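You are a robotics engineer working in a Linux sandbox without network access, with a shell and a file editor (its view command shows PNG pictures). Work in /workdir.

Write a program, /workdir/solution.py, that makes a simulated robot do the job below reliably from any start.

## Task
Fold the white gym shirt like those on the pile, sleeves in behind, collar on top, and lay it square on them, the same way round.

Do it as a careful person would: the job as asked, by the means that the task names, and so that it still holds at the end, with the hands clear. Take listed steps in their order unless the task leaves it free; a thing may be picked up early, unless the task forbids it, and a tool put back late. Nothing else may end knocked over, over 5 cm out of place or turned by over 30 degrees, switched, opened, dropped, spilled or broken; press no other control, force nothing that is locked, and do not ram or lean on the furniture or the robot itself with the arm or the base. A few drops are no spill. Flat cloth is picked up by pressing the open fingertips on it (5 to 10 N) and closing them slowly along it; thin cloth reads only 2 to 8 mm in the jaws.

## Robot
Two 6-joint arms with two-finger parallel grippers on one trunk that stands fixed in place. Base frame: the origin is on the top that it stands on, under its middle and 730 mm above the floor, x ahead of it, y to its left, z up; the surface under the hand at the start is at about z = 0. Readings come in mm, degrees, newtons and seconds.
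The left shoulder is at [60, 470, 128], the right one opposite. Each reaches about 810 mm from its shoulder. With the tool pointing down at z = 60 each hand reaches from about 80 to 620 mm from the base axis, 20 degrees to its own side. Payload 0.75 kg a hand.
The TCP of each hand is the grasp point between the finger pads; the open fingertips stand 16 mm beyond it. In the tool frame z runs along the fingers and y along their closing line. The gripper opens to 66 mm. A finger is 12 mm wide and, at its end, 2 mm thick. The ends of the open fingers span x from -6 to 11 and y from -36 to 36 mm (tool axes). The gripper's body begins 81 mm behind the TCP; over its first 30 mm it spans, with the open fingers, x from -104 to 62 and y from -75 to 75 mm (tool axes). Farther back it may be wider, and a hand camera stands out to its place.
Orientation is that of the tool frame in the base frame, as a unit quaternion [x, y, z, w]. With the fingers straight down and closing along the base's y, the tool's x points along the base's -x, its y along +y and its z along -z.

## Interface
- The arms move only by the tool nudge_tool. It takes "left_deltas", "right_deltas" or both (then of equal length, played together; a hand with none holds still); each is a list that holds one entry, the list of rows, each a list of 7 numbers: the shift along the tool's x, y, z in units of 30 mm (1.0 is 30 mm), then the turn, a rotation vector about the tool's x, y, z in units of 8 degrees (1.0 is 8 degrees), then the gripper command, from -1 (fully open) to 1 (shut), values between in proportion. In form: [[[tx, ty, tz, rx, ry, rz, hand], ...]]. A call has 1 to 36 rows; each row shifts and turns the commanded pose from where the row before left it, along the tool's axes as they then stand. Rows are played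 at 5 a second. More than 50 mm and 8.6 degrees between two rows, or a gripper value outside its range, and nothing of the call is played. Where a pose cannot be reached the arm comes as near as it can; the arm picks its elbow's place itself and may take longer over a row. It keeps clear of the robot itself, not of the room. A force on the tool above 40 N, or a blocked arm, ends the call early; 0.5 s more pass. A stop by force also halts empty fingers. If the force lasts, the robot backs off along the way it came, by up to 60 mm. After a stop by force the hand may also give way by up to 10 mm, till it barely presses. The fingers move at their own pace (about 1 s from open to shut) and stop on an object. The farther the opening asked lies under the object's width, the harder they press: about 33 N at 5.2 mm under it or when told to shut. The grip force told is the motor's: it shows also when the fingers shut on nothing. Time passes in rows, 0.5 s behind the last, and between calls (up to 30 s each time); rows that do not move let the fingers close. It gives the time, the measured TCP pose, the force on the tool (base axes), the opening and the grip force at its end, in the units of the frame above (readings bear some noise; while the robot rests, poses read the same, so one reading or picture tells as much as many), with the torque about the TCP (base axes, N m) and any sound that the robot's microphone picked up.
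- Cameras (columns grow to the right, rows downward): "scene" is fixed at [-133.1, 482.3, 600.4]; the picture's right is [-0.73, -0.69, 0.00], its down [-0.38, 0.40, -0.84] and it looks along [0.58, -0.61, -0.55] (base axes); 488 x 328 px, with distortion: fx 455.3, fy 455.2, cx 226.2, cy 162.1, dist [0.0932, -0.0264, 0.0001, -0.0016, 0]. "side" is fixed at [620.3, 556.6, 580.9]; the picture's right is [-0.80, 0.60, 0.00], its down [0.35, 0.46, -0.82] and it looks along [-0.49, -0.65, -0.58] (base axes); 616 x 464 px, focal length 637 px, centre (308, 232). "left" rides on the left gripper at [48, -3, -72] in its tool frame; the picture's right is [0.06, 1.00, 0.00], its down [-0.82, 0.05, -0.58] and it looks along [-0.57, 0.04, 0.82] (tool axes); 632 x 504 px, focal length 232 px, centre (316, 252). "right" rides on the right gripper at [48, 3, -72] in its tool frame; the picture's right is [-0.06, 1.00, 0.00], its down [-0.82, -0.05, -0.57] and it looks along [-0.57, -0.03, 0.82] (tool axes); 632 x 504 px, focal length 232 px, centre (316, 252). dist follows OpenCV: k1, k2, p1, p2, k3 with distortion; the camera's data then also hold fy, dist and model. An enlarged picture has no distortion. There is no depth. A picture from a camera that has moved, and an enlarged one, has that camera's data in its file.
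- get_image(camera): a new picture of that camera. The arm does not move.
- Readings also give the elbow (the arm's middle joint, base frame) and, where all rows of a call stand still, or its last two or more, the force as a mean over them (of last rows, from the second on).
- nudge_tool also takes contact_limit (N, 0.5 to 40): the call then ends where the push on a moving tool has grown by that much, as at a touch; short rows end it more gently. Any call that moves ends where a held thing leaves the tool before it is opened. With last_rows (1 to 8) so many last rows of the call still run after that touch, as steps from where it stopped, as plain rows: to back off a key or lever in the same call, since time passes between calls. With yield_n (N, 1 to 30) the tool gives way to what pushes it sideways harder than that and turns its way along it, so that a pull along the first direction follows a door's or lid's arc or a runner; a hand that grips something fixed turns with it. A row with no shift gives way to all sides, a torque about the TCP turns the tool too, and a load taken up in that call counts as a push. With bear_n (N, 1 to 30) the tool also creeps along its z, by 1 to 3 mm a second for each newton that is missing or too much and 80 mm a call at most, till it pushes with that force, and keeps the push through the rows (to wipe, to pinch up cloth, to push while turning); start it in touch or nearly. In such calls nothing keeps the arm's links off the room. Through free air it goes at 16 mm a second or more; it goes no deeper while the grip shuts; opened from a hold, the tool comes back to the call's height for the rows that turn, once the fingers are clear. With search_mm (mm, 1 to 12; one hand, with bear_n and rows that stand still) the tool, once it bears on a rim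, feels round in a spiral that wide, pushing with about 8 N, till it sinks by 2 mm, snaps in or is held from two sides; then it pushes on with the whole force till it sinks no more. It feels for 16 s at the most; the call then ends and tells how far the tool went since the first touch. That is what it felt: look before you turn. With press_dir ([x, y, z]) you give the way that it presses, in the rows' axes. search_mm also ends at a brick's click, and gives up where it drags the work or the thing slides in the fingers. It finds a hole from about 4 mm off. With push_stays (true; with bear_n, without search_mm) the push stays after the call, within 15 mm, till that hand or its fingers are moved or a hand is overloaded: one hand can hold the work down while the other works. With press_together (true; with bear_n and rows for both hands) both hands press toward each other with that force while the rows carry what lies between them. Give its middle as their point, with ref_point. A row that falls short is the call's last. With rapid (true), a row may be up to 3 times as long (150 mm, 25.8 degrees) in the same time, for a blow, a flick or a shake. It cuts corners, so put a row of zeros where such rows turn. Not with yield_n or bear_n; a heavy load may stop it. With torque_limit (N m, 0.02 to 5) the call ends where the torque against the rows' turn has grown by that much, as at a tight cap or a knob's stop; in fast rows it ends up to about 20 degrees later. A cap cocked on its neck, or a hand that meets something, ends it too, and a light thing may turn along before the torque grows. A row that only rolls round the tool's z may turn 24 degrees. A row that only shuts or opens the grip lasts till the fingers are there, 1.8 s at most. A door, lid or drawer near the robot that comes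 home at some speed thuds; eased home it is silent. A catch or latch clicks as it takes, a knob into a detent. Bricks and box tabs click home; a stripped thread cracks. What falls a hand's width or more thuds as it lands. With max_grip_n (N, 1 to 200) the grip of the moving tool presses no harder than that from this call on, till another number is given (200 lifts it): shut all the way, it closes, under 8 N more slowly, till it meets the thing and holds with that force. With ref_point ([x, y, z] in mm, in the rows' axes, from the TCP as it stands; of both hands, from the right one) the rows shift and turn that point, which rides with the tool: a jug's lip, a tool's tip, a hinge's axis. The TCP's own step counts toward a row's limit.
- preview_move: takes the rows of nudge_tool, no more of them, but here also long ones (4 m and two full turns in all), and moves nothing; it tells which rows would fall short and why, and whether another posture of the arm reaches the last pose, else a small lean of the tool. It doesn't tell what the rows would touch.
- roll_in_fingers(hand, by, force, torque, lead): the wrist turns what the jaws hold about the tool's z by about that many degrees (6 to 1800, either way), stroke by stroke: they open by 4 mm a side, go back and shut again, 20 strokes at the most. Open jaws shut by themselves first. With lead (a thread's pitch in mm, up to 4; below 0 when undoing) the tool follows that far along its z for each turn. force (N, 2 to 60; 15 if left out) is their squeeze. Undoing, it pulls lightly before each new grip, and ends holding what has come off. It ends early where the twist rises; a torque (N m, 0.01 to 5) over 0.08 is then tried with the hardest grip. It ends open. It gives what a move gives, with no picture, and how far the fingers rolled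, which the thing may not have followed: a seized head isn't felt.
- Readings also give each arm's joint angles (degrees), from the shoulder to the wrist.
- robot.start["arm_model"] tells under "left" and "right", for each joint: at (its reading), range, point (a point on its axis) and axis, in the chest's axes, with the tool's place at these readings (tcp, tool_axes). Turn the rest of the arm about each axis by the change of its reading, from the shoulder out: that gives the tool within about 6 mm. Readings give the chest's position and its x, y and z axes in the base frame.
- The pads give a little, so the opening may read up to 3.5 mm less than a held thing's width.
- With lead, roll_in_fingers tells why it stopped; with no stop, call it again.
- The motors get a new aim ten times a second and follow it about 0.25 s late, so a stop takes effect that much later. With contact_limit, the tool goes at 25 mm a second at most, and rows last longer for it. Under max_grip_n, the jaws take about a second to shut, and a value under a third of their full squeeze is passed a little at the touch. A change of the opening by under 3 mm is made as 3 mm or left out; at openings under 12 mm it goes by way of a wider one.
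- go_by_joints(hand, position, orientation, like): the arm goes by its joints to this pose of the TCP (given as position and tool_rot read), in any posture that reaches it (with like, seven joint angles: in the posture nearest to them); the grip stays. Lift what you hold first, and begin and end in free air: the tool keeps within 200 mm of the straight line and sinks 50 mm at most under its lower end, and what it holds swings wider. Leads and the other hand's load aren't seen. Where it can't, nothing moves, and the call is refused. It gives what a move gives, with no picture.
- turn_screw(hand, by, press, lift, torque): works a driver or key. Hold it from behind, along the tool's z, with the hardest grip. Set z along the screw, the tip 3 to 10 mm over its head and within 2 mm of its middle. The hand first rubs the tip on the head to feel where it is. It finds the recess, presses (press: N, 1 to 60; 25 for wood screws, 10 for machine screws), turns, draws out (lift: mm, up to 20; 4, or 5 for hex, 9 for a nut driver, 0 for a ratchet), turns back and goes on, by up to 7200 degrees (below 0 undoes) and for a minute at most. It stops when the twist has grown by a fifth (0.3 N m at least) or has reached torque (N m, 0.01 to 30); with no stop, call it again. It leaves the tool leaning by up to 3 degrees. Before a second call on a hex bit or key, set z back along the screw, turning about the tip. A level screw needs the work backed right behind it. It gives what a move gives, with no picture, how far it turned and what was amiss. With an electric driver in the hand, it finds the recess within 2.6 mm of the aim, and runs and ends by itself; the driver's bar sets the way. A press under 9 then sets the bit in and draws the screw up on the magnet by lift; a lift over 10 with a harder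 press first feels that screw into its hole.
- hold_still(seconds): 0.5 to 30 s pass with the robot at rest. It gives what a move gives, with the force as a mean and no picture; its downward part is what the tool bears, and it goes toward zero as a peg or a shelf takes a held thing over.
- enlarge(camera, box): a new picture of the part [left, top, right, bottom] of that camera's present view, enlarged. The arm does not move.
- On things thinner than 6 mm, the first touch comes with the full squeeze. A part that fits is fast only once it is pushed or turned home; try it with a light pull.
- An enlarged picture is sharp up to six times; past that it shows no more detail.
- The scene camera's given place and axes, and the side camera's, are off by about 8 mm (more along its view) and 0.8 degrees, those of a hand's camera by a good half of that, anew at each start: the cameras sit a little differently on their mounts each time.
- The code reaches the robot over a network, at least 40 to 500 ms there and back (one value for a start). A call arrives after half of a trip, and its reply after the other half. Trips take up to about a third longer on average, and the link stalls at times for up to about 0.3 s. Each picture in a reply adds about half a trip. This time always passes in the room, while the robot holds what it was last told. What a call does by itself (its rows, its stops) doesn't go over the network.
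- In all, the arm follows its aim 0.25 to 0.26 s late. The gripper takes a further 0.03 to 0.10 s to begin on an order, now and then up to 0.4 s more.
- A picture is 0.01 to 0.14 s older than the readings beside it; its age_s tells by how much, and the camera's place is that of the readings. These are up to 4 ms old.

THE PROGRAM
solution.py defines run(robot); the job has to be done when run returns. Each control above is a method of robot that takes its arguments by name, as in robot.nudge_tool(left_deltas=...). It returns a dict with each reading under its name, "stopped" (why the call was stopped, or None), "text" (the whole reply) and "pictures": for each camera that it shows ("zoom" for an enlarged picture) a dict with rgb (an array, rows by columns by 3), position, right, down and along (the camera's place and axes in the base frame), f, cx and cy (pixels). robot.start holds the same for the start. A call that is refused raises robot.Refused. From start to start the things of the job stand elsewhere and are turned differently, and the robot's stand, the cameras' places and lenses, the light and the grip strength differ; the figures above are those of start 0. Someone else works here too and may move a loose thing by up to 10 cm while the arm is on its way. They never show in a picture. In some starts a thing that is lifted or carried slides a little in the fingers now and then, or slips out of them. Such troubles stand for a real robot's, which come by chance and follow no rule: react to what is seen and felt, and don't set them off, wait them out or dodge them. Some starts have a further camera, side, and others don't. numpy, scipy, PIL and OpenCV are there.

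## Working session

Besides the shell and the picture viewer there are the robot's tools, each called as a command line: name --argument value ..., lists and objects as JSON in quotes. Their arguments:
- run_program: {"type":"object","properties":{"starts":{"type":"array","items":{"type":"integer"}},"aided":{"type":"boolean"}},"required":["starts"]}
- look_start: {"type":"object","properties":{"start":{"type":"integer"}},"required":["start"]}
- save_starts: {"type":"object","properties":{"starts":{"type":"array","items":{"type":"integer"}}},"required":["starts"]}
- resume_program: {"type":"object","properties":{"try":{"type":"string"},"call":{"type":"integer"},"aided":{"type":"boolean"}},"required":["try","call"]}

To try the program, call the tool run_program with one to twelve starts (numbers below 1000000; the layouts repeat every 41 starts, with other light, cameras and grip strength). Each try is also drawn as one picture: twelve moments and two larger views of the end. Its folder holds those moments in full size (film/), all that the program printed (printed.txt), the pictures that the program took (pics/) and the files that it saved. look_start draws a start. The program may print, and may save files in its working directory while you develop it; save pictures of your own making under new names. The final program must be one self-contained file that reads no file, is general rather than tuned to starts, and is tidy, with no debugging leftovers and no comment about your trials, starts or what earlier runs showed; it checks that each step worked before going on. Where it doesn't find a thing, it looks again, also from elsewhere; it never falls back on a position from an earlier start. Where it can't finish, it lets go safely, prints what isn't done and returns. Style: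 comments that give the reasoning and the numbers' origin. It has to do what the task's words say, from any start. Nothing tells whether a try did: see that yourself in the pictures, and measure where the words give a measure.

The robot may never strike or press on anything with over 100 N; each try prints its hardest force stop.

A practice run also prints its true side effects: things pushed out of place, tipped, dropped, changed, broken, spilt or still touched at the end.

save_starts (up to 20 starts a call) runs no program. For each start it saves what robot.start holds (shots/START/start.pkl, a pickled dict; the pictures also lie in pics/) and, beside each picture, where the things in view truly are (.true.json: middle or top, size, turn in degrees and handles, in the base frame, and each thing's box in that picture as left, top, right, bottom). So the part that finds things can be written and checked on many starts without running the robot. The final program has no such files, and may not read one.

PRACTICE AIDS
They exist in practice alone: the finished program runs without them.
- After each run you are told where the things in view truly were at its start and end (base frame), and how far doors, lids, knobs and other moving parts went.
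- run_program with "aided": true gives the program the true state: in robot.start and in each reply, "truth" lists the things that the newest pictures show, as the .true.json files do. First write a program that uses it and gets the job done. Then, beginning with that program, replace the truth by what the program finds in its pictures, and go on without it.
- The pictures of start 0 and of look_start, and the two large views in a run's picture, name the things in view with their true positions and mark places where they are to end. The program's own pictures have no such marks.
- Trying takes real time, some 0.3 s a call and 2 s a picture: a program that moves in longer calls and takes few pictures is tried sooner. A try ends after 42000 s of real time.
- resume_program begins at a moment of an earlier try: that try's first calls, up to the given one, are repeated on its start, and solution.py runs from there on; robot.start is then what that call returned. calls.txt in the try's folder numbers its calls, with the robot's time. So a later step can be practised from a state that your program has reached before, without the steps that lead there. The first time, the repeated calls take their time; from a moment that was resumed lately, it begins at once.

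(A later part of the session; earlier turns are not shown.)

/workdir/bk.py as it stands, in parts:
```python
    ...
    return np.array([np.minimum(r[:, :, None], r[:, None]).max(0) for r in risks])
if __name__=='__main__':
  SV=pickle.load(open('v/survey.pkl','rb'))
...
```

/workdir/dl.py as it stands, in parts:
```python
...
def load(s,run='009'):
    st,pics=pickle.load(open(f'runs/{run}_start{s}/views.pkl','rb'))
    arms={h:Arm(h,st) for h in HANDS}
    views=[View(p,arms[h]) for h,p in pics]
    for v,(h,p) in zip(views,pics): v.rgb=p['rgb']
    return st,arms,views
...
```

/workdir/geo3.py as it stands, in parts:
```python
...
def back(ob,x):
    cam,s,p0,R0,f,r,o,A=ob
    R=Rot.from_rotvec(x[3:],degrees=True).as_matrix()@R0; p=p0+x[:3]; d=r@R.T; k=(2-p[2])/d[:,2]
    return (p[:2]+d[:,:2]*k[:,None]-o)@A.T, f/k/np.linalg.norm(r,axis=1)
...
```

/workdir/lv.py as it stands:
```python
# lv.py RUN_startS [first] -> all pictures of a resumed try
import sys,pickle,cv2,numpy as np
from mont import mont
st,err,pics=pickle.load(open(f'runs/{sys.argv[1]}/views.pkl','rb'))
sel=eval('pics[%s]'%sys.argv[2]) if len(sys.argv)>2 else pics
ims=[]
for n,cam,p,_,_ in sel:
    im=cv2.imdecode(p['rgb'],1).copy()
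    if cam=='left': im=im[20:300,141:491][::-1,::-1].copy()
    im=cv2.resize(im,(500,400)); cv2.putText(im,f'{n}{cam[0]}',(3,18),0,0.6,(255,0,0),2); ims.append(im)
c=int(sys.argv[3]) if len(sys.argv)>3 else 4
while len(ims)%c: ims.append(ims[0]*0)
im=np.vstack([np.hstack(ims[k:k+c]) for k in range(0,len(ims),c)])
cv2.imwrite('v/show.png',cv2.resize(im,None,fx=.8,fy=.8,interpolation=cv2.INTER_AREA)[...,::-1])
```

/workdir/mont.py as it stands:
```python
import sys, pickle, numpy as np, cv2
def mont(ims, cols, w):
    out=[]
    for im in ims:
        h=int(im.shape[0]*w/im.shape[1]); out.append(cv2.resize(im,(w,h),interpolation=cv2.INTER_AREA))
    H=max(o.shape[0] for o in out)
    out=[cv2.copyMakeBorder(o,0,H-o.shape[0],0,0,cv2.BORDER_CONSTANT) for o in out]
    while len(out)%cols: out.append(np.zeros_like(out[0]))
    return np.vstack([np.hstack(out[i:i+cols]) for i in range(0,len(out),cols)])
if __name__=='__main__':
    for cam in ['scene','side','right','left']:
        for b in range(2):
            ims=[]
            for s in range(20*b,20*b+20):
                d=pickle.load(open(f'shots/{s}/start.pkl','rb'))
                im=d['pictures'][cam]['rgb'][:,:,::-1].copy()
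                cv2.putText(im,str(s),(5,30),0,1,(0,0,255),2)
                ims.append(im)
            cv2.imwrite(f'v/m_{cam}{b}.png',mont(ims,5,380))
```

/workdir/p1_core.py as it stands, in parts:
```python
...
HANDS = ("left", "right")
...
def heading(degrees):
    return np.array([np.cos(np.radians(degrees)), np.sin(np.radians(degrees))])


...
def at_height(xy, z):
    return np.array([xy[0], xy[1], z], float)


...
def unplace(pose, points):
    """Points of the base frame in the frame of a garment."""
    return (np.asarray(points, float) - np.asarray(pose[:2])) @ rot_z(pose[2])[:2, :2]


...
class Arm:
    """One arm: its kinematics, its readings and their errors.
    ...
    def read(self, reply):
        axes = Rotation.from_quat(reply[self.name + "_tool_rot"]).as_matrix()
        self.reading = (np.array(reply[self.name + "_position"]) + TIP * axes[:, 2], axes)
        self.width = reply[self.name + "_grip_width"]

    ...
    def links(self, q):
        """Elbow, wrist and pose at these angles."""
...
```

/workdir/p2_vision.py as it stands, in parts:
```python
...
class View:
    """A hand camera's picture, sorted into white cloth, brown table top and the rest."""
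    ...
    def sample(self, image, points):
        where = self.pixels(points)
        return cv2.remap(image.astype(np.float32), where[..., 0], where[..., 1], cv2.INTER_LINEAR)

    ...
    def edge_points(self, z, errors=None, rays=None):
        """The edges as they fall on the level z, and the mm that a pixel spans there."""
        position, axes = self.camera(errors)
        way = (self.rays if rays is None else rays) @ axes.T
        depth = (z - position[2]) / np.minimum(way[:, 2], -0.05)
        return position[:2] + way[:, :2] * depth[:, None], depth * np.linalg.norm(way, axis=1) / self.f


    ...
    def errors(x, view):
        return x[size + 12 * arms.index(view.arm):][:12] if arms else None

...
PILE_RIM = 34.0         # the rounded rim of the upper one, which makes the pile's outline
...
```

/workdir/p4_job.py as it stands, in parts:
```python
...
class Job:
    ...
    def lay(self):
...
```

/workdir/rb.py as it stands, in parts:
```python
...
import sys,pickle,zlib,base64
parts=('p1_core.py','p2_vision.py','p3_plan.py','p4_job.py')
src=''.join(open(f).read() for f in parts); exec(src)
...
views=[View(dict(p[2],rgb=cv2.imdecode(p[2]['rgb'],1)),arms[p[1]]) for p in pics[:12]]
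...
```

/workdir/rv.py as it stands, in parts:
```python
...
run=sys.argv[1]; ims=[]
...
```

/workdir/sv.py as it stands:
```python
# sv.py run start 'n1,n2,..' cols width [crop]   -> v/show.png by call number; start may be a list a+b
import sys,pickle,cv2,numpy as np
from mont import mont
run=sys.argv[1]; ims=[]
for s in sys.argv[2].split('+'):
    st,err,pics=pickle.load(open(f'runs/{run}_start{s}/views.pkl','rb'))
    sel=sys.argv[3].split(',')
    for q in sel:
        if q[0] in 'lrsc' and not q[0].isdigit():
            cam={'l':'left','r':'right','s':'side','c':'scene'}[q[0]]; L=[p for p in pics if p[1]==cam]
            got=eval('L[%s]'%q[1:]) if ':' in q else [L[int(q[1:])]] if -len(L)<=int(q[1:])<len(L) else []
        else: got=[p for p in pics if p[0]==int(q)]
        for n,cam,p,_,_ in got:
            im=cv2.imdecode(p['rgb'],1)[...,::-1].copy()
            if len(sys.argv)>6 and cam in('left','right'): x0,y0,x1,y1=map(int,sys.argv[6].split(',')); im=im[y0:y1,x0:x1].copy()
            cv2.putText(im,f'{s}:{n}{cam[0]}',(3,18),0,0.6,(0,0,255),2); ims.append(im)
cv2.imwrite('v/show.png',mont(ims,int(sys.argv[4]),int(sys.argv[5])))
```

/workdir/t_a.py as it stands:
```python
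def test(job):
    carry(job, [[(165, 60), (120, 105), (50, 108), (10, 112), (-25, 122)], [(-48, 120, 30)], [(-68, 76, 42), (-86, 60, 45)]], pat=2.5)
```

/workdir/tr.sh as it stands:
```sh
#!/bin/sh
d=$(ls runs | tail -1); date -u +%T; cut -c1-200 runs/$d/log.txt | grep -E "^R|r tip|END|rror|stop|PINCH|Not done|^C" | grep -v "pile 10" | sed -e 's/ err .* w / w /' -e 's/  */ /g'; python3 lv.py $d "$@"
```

```bash
cd /workdir && ./tr.sh 4: 3; cp v/show.png v/a.png; python3 rv.py 017 29 'r-1@62p' 1 320; cp v/show.png v/b.png; python3 rv.py 018 29 'r-1@62p' 1 320; python3 -c "
import cv2,numpy as np
a,b,c=[cv2.imread('v/'+f+'.png') for f in ('a','b','show')]
cv2.imwrite('v/show.png',np.hstack([a,np.vstack([b,c])]))"
```

```text
21:52:26
 r tip [ 404.6 -414.2 113.8] w 5.6
R seg0 shirt c [-9. 43.] 67.0 corners [[101, 120, 32], [-105, 128, 23], [-71, -56, 70], [85, -57, 80]] top 141.0 neck [91. 23.] 44.0
R seg0 pile 31.0 [ 2. -4.] turn 2.2
 r tip [ 420.9 -440.7 119.2] w 5.6
R seg1 shirt c [-5. 7.] 74.0 corners [[101, 87, 44], [-100, 101, 56], [-63, -91, 72], [84, -97, 85]] top 146.0 neck [ 96. -18.] 46.0
R seg1 pile 31.0 [ 2. -4.] turn 2.2
 r tip [ 438.1 -470.9 61.7] w 5.2
R seg2 shirt c [-4. -7.] 57.0 corners [[101, 82, 45], [-99, 92, 63], [-77, -103, 58], [90, -106, 43]] top 85.0 neck [104. -22.] 43.0
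R seg2 pile 31.0 [ 2. -4.] turn 2.2
 r tip [ 440.3 -470.8 60.2] w 5.2
R pat shirt c [-4. -7.] 57.0 corners [[101, 82, 45], [-100, 91, 63], [-76, -104, 58], [91, -106, 43]] top 84.0 neck [104. -22.] 43.0
R pat pile 31.0 [ 2. -4.] turn 2.2
 r tip [ 396.7 -455. 222.7] w 66.0
R end shirt c [-3. -6.] 57.0 corners [[101, 82, 44], [-101, 91, 61], [-76, -104, 59], [91, -107, 44]] top 83.0 neck [104. -22.] 43.0
R end pile 31.0 [ 2. -4.] turn 2.2
END t=158 wall=370
```

View /workdir/v/show.png

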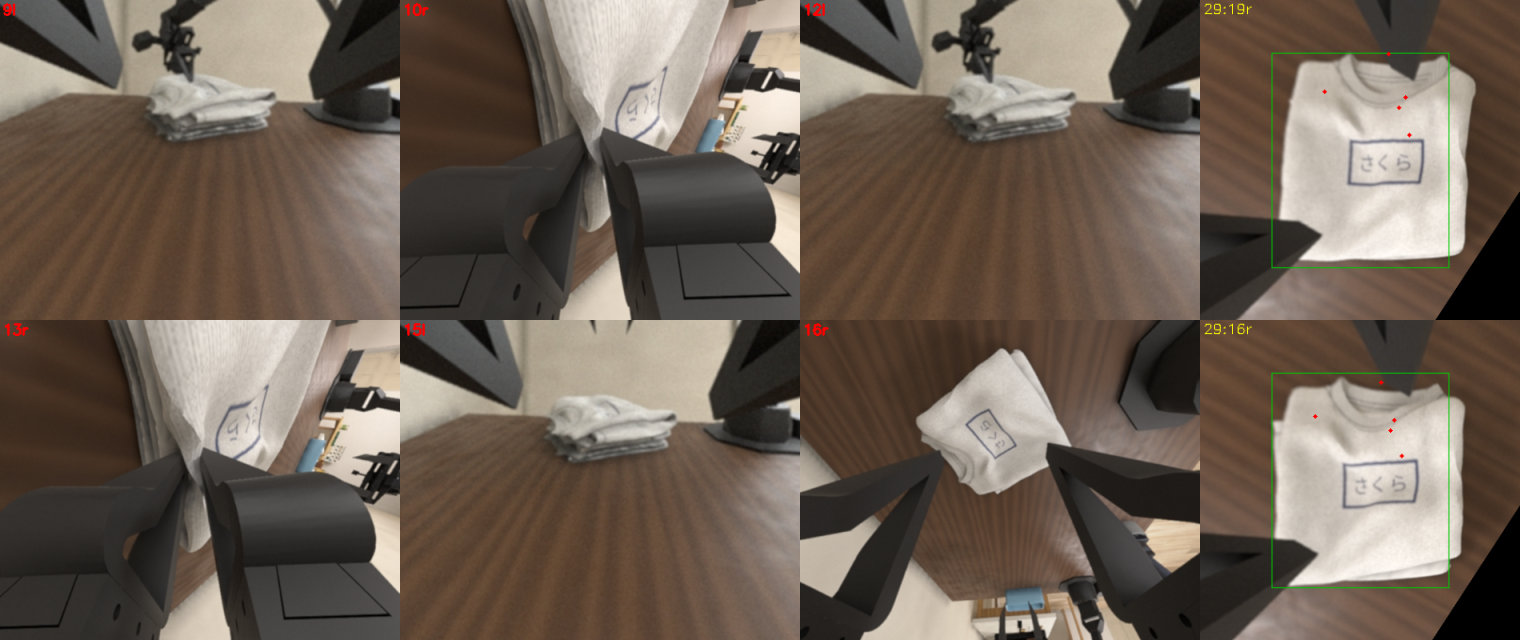

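```bash
cd /workdir
python3 - <<'E'
import pickle,cv2,numpy as np,re
rows=[]
for s in (24,30,9,1,6,29):
    st,err,pics=pickle.load(open(f'runs/014_start{s}/views.pkl','rb'))
    log=open(f'runs/014_start{s}/log.txt').read()
    i=log.rfind('PINCH'); ns=[int(x) for x in re.findall(r'#(\d+) pic',log[:i])][-2:]+[int(re.findall(r'#(\d+) pic',log[i:])[0])]
    col=[]
    for n in ns:
        p=[q for q in pics if q[0]==n][0]; im=cv2.imdecode(p[2]['rgb'],1)[0:340,170:450].copy()
        cv2.putText(im,f'{s}:{n}',(3,18),0,0.6,(255,0,0),2); col.append(im)
    rows.append(np.vstack(col))
cv2.imwrite('v/show.png',np.hstack(rows)[...,::-1])
E
```

```text
(no output)
```

View /workdir/v/show.png

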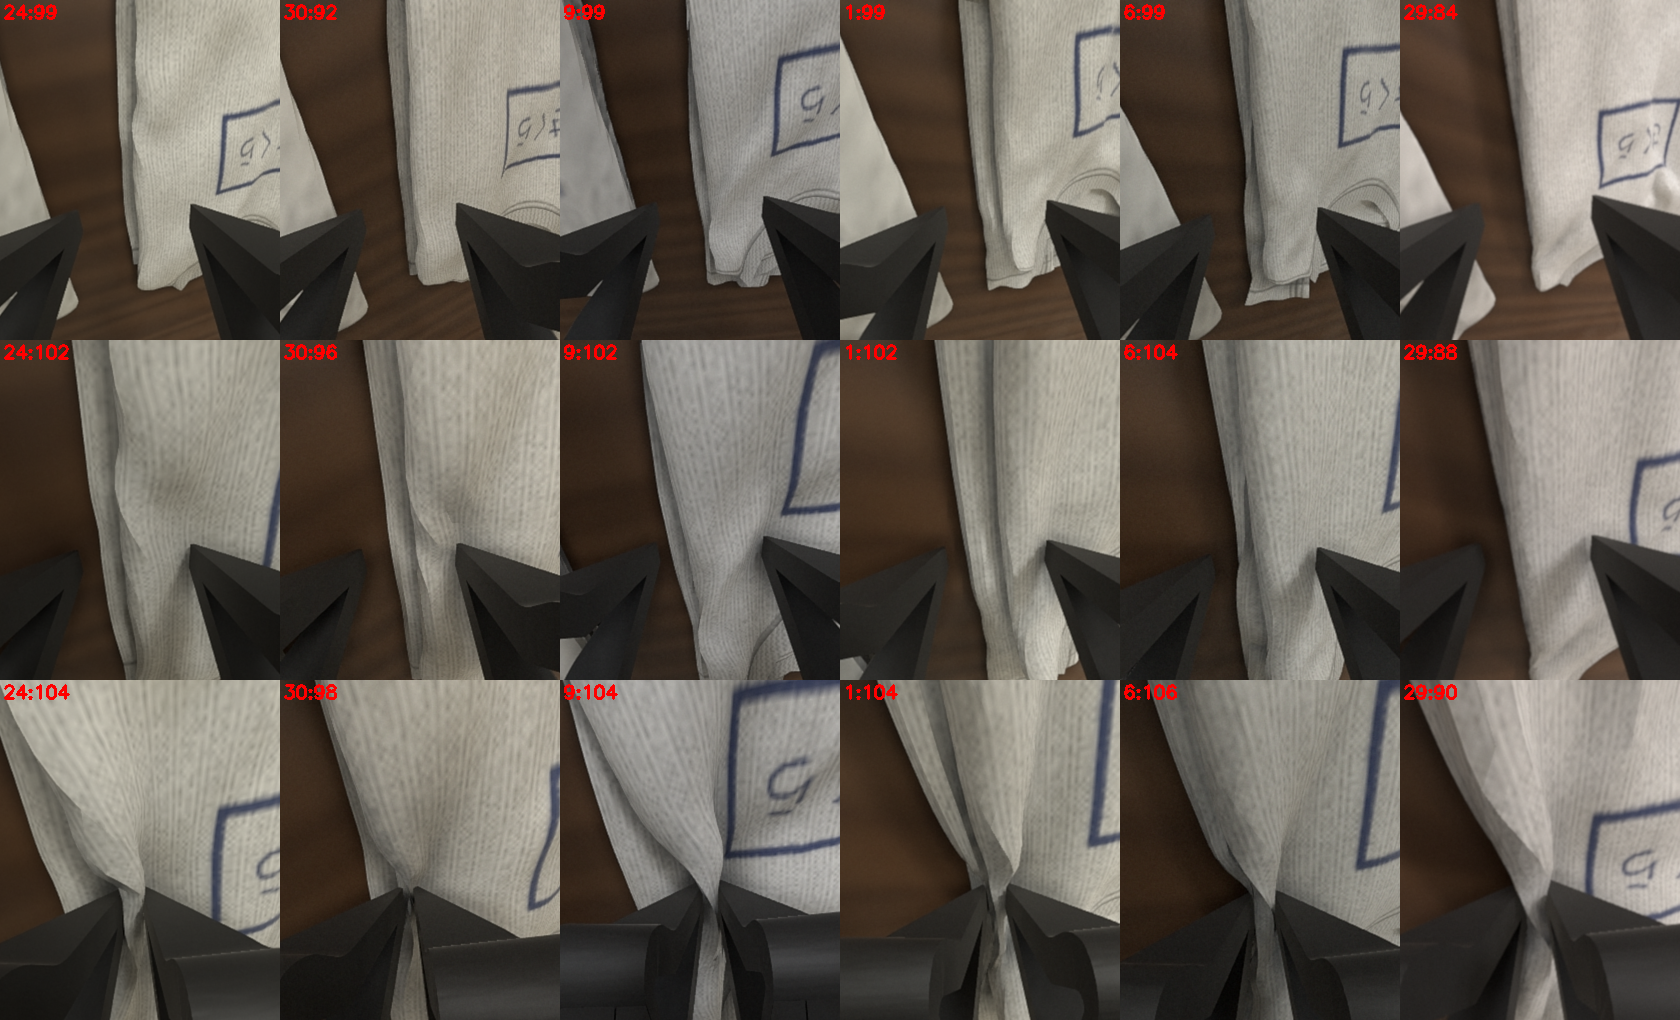

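```bash
cd /workdir && cat > t5.py <<'E'
import pickle,re
exec(''.join(open(f).read() for f in ('p1_core.py','p2_vision.py')))
np.set_printoptions(precision=1,suppress=True,linewidth=200)
def load(d,base=None):
    st,err,pics=pickle.load(open(f'runs/{d}/views.pkl','rb'))
    arms={h:Arm(h,st) for h in HANDS}
    for h in HANDS: arms[h].errors=err[h]
    return {p[0]:p for p in pics},arms
def view(p,arms): return View(dict(p[2],rgb=cv2.imdecode(p[2]['rgb'],1)),arms[p[1]])
if __name__=='__main__':
  for s,n,way in ((24,104,-90),(30,98,-90),(9,104,-90),(1,104,-90),(6,106,-90),(29,90,-90),(0,89,180),(4,104,180),(15,92,180),(14,104,180),(33,119,180)):
    P,arms=load(f'014_start{s}'); p=P[n]; v=view(p,arms); a=arms['right']
    tip,axes=a.links(v.angles+a.errors[:6])[2]
    out=at_height(heading(p[3]['pose'][2]+way),0); back=axes[:,0]
    rows=[]
    for b in (10,14,18):
        pts=np.array([[tip+out*o+back*b for o in (4,6,8,10,12,14,18,22)]]); 
        rows.append(''.join('C' if c>.5 else 't' if t>.5 else '.' for c,t in zip(v.sample(v.cloth,pts)[0],v.sample(v.table,pts)[0])))
    print(s,rows)
  for d,ns in (('017_start29',(4,7,10,13,16,19)),('016_start29',(4,7,10,13)),('018_start29',(4,7,10,16)),('015_start29',(8,10,21,25,28))):
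    P,arms=load(d)
    for n in ns:
        p=P[n]; v=view(p,arms); pile,size=p[3]['pile'],p[3]['size']; way=heading(-90)
        pts=v.edge_points(PILE_RIM)[0]; out=v.edge_points(PILE_RIM,rays=v.rays+v.outward)[0]-pts
        q=unplace(pile,pts); o=unplace((0,0,pile[2]),out); o/=np.linalg.norm(o,axis=1,keepdims=True)
        s=q@way-abs(way)@size/2; lat=q@way[::-1]
        k=(o@way>.7)&(s>-15)&(s<70)&(abs(lat)<90)
        print(d,n,k.sum(),np.percentile(s[k],(20,50,80)) if k.any() else '')
E
python3 t5.py
```

```text
24 ['C.....CC', 'CCCCCCCC', 'CCCCCCCC']
30 ['C..CCCtt', 'C.CCCCtt', 'CC.CCCtt']
9 ['CCC..CCC', 'CCCCCCCC', 'CCCCCCCC']
1 ['....tttt', '....tttt', '..CCtttt']
6 ['.....ttt', 'C...tttt', 'CC...ttt']
29 ['CCCC.ttt', 'CCCC.ttt', 'CCCCCttt']
0 ['.ttttttt', 'CCtttttt', 'CCCttttt']
4 ['C.tttttt', 'CCCCtttt', 'CCCCCttt']
15 ['C.tttttt', 'CCC.tttt', 'CCCCCttt']
14 ['tttttttt', 'C.tttttt', 'CCCttttt']
33 ['Cttttttt', 'Cttttttt', 'CCtttttt']
017_start29 4 41 [0.  0.5 0.9]
017_start29 7 85 [9.  9.5 9.8]
017_start29 10 82 [20.5 20.9 21.7]
017_start29 13 76 [19.6 20.3 20.7]
017_start29 16 73 [19.4 20.2 20.6]
017_start29 19 50 [20.9 22.7 25.4]
016_start29 4 69 [-1.  -0.4  0.2]
016_start29 7 82 [21.8 22.3 23.1]
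016_start29 10 78 [33.5 33.9 34.7]
016_start29 13 47 [32.8 33.6 34.3]
018_start29 4 85 [3.1 3.5 3.8]
018_start29 7 80 [3.3 4.1 5. ]
018_start29 10 0 
018_start29 16 46 [16.3 17.9 18.4]
015_start29 8 56 [0.1 1.4 2.4]
015_start29 10 0 
015_start29 21 85 [ 1.6  4.5 18.8]
015_start29 25 45 [ 6.6 12.6 16. ]
015_start29 28 53 [14.7 18.7 24.9]
```

```bash
cd /workdir && python3 rv.py 014 0+2+15+24+29+30+4+14+33+1+9+6 '51@12b' 6 280 && python3 -c "
import cv2,numpy as np,subprocess
ims=[]
for s in (0,2,15,24,29,30,4,14,33,1,9,6):
    subprocess.run(f'python3 rv.py 014 {s} 57@12b 1 560',shell=True); ims.append(cv2.imread('v/show.png')[30:530,145:415])
cv2.imwrite('v/show.png',np.vstack([np.hstack(ims[:6]),np.hstack(ims[6:])]))"
```

```text
(no output)
```

View /workdir/v/show.png

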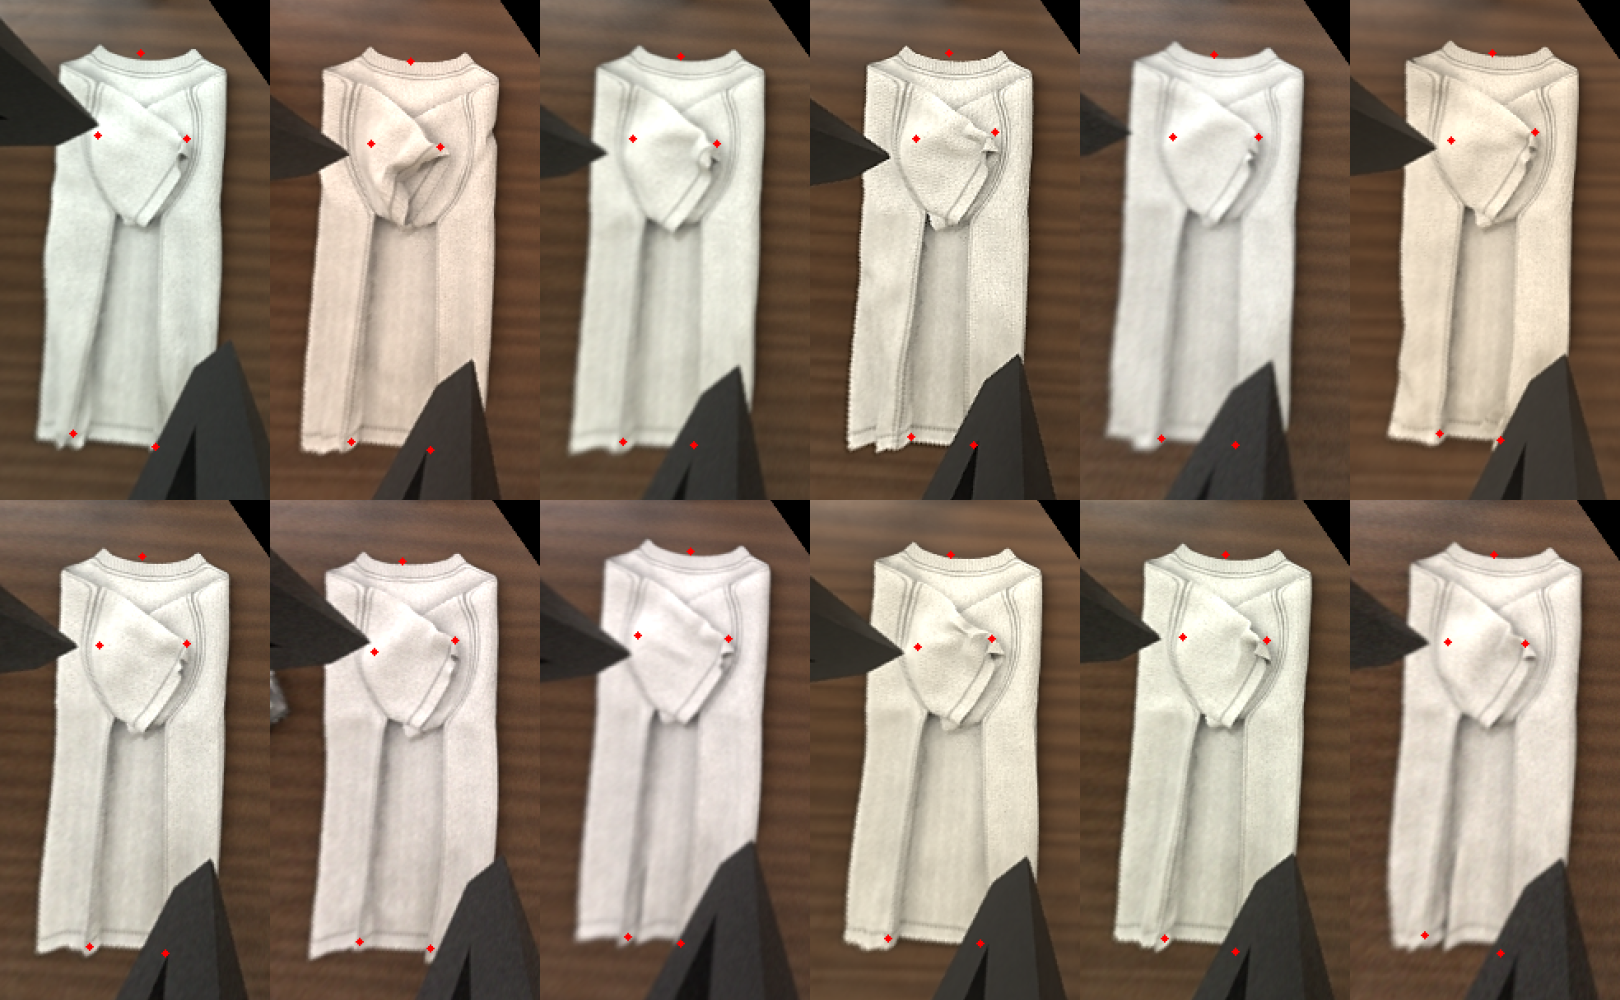

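```bash
cd /workdir && python3 -c "
import cv2,numpy as np,subprocess
ims=[]
for s,a,b in ((24,72,97),(30,72,90),(33,87,112)):
    subprocess.run(f'python3 rv.py 014 {s} {a}@22,{b}@22 1 400',shell=True); ims.append(cv2.imread('v/show.png'))
cv2.imwrite('v/show.png',np.hstack(ims))"
```

```text
(no output)
```

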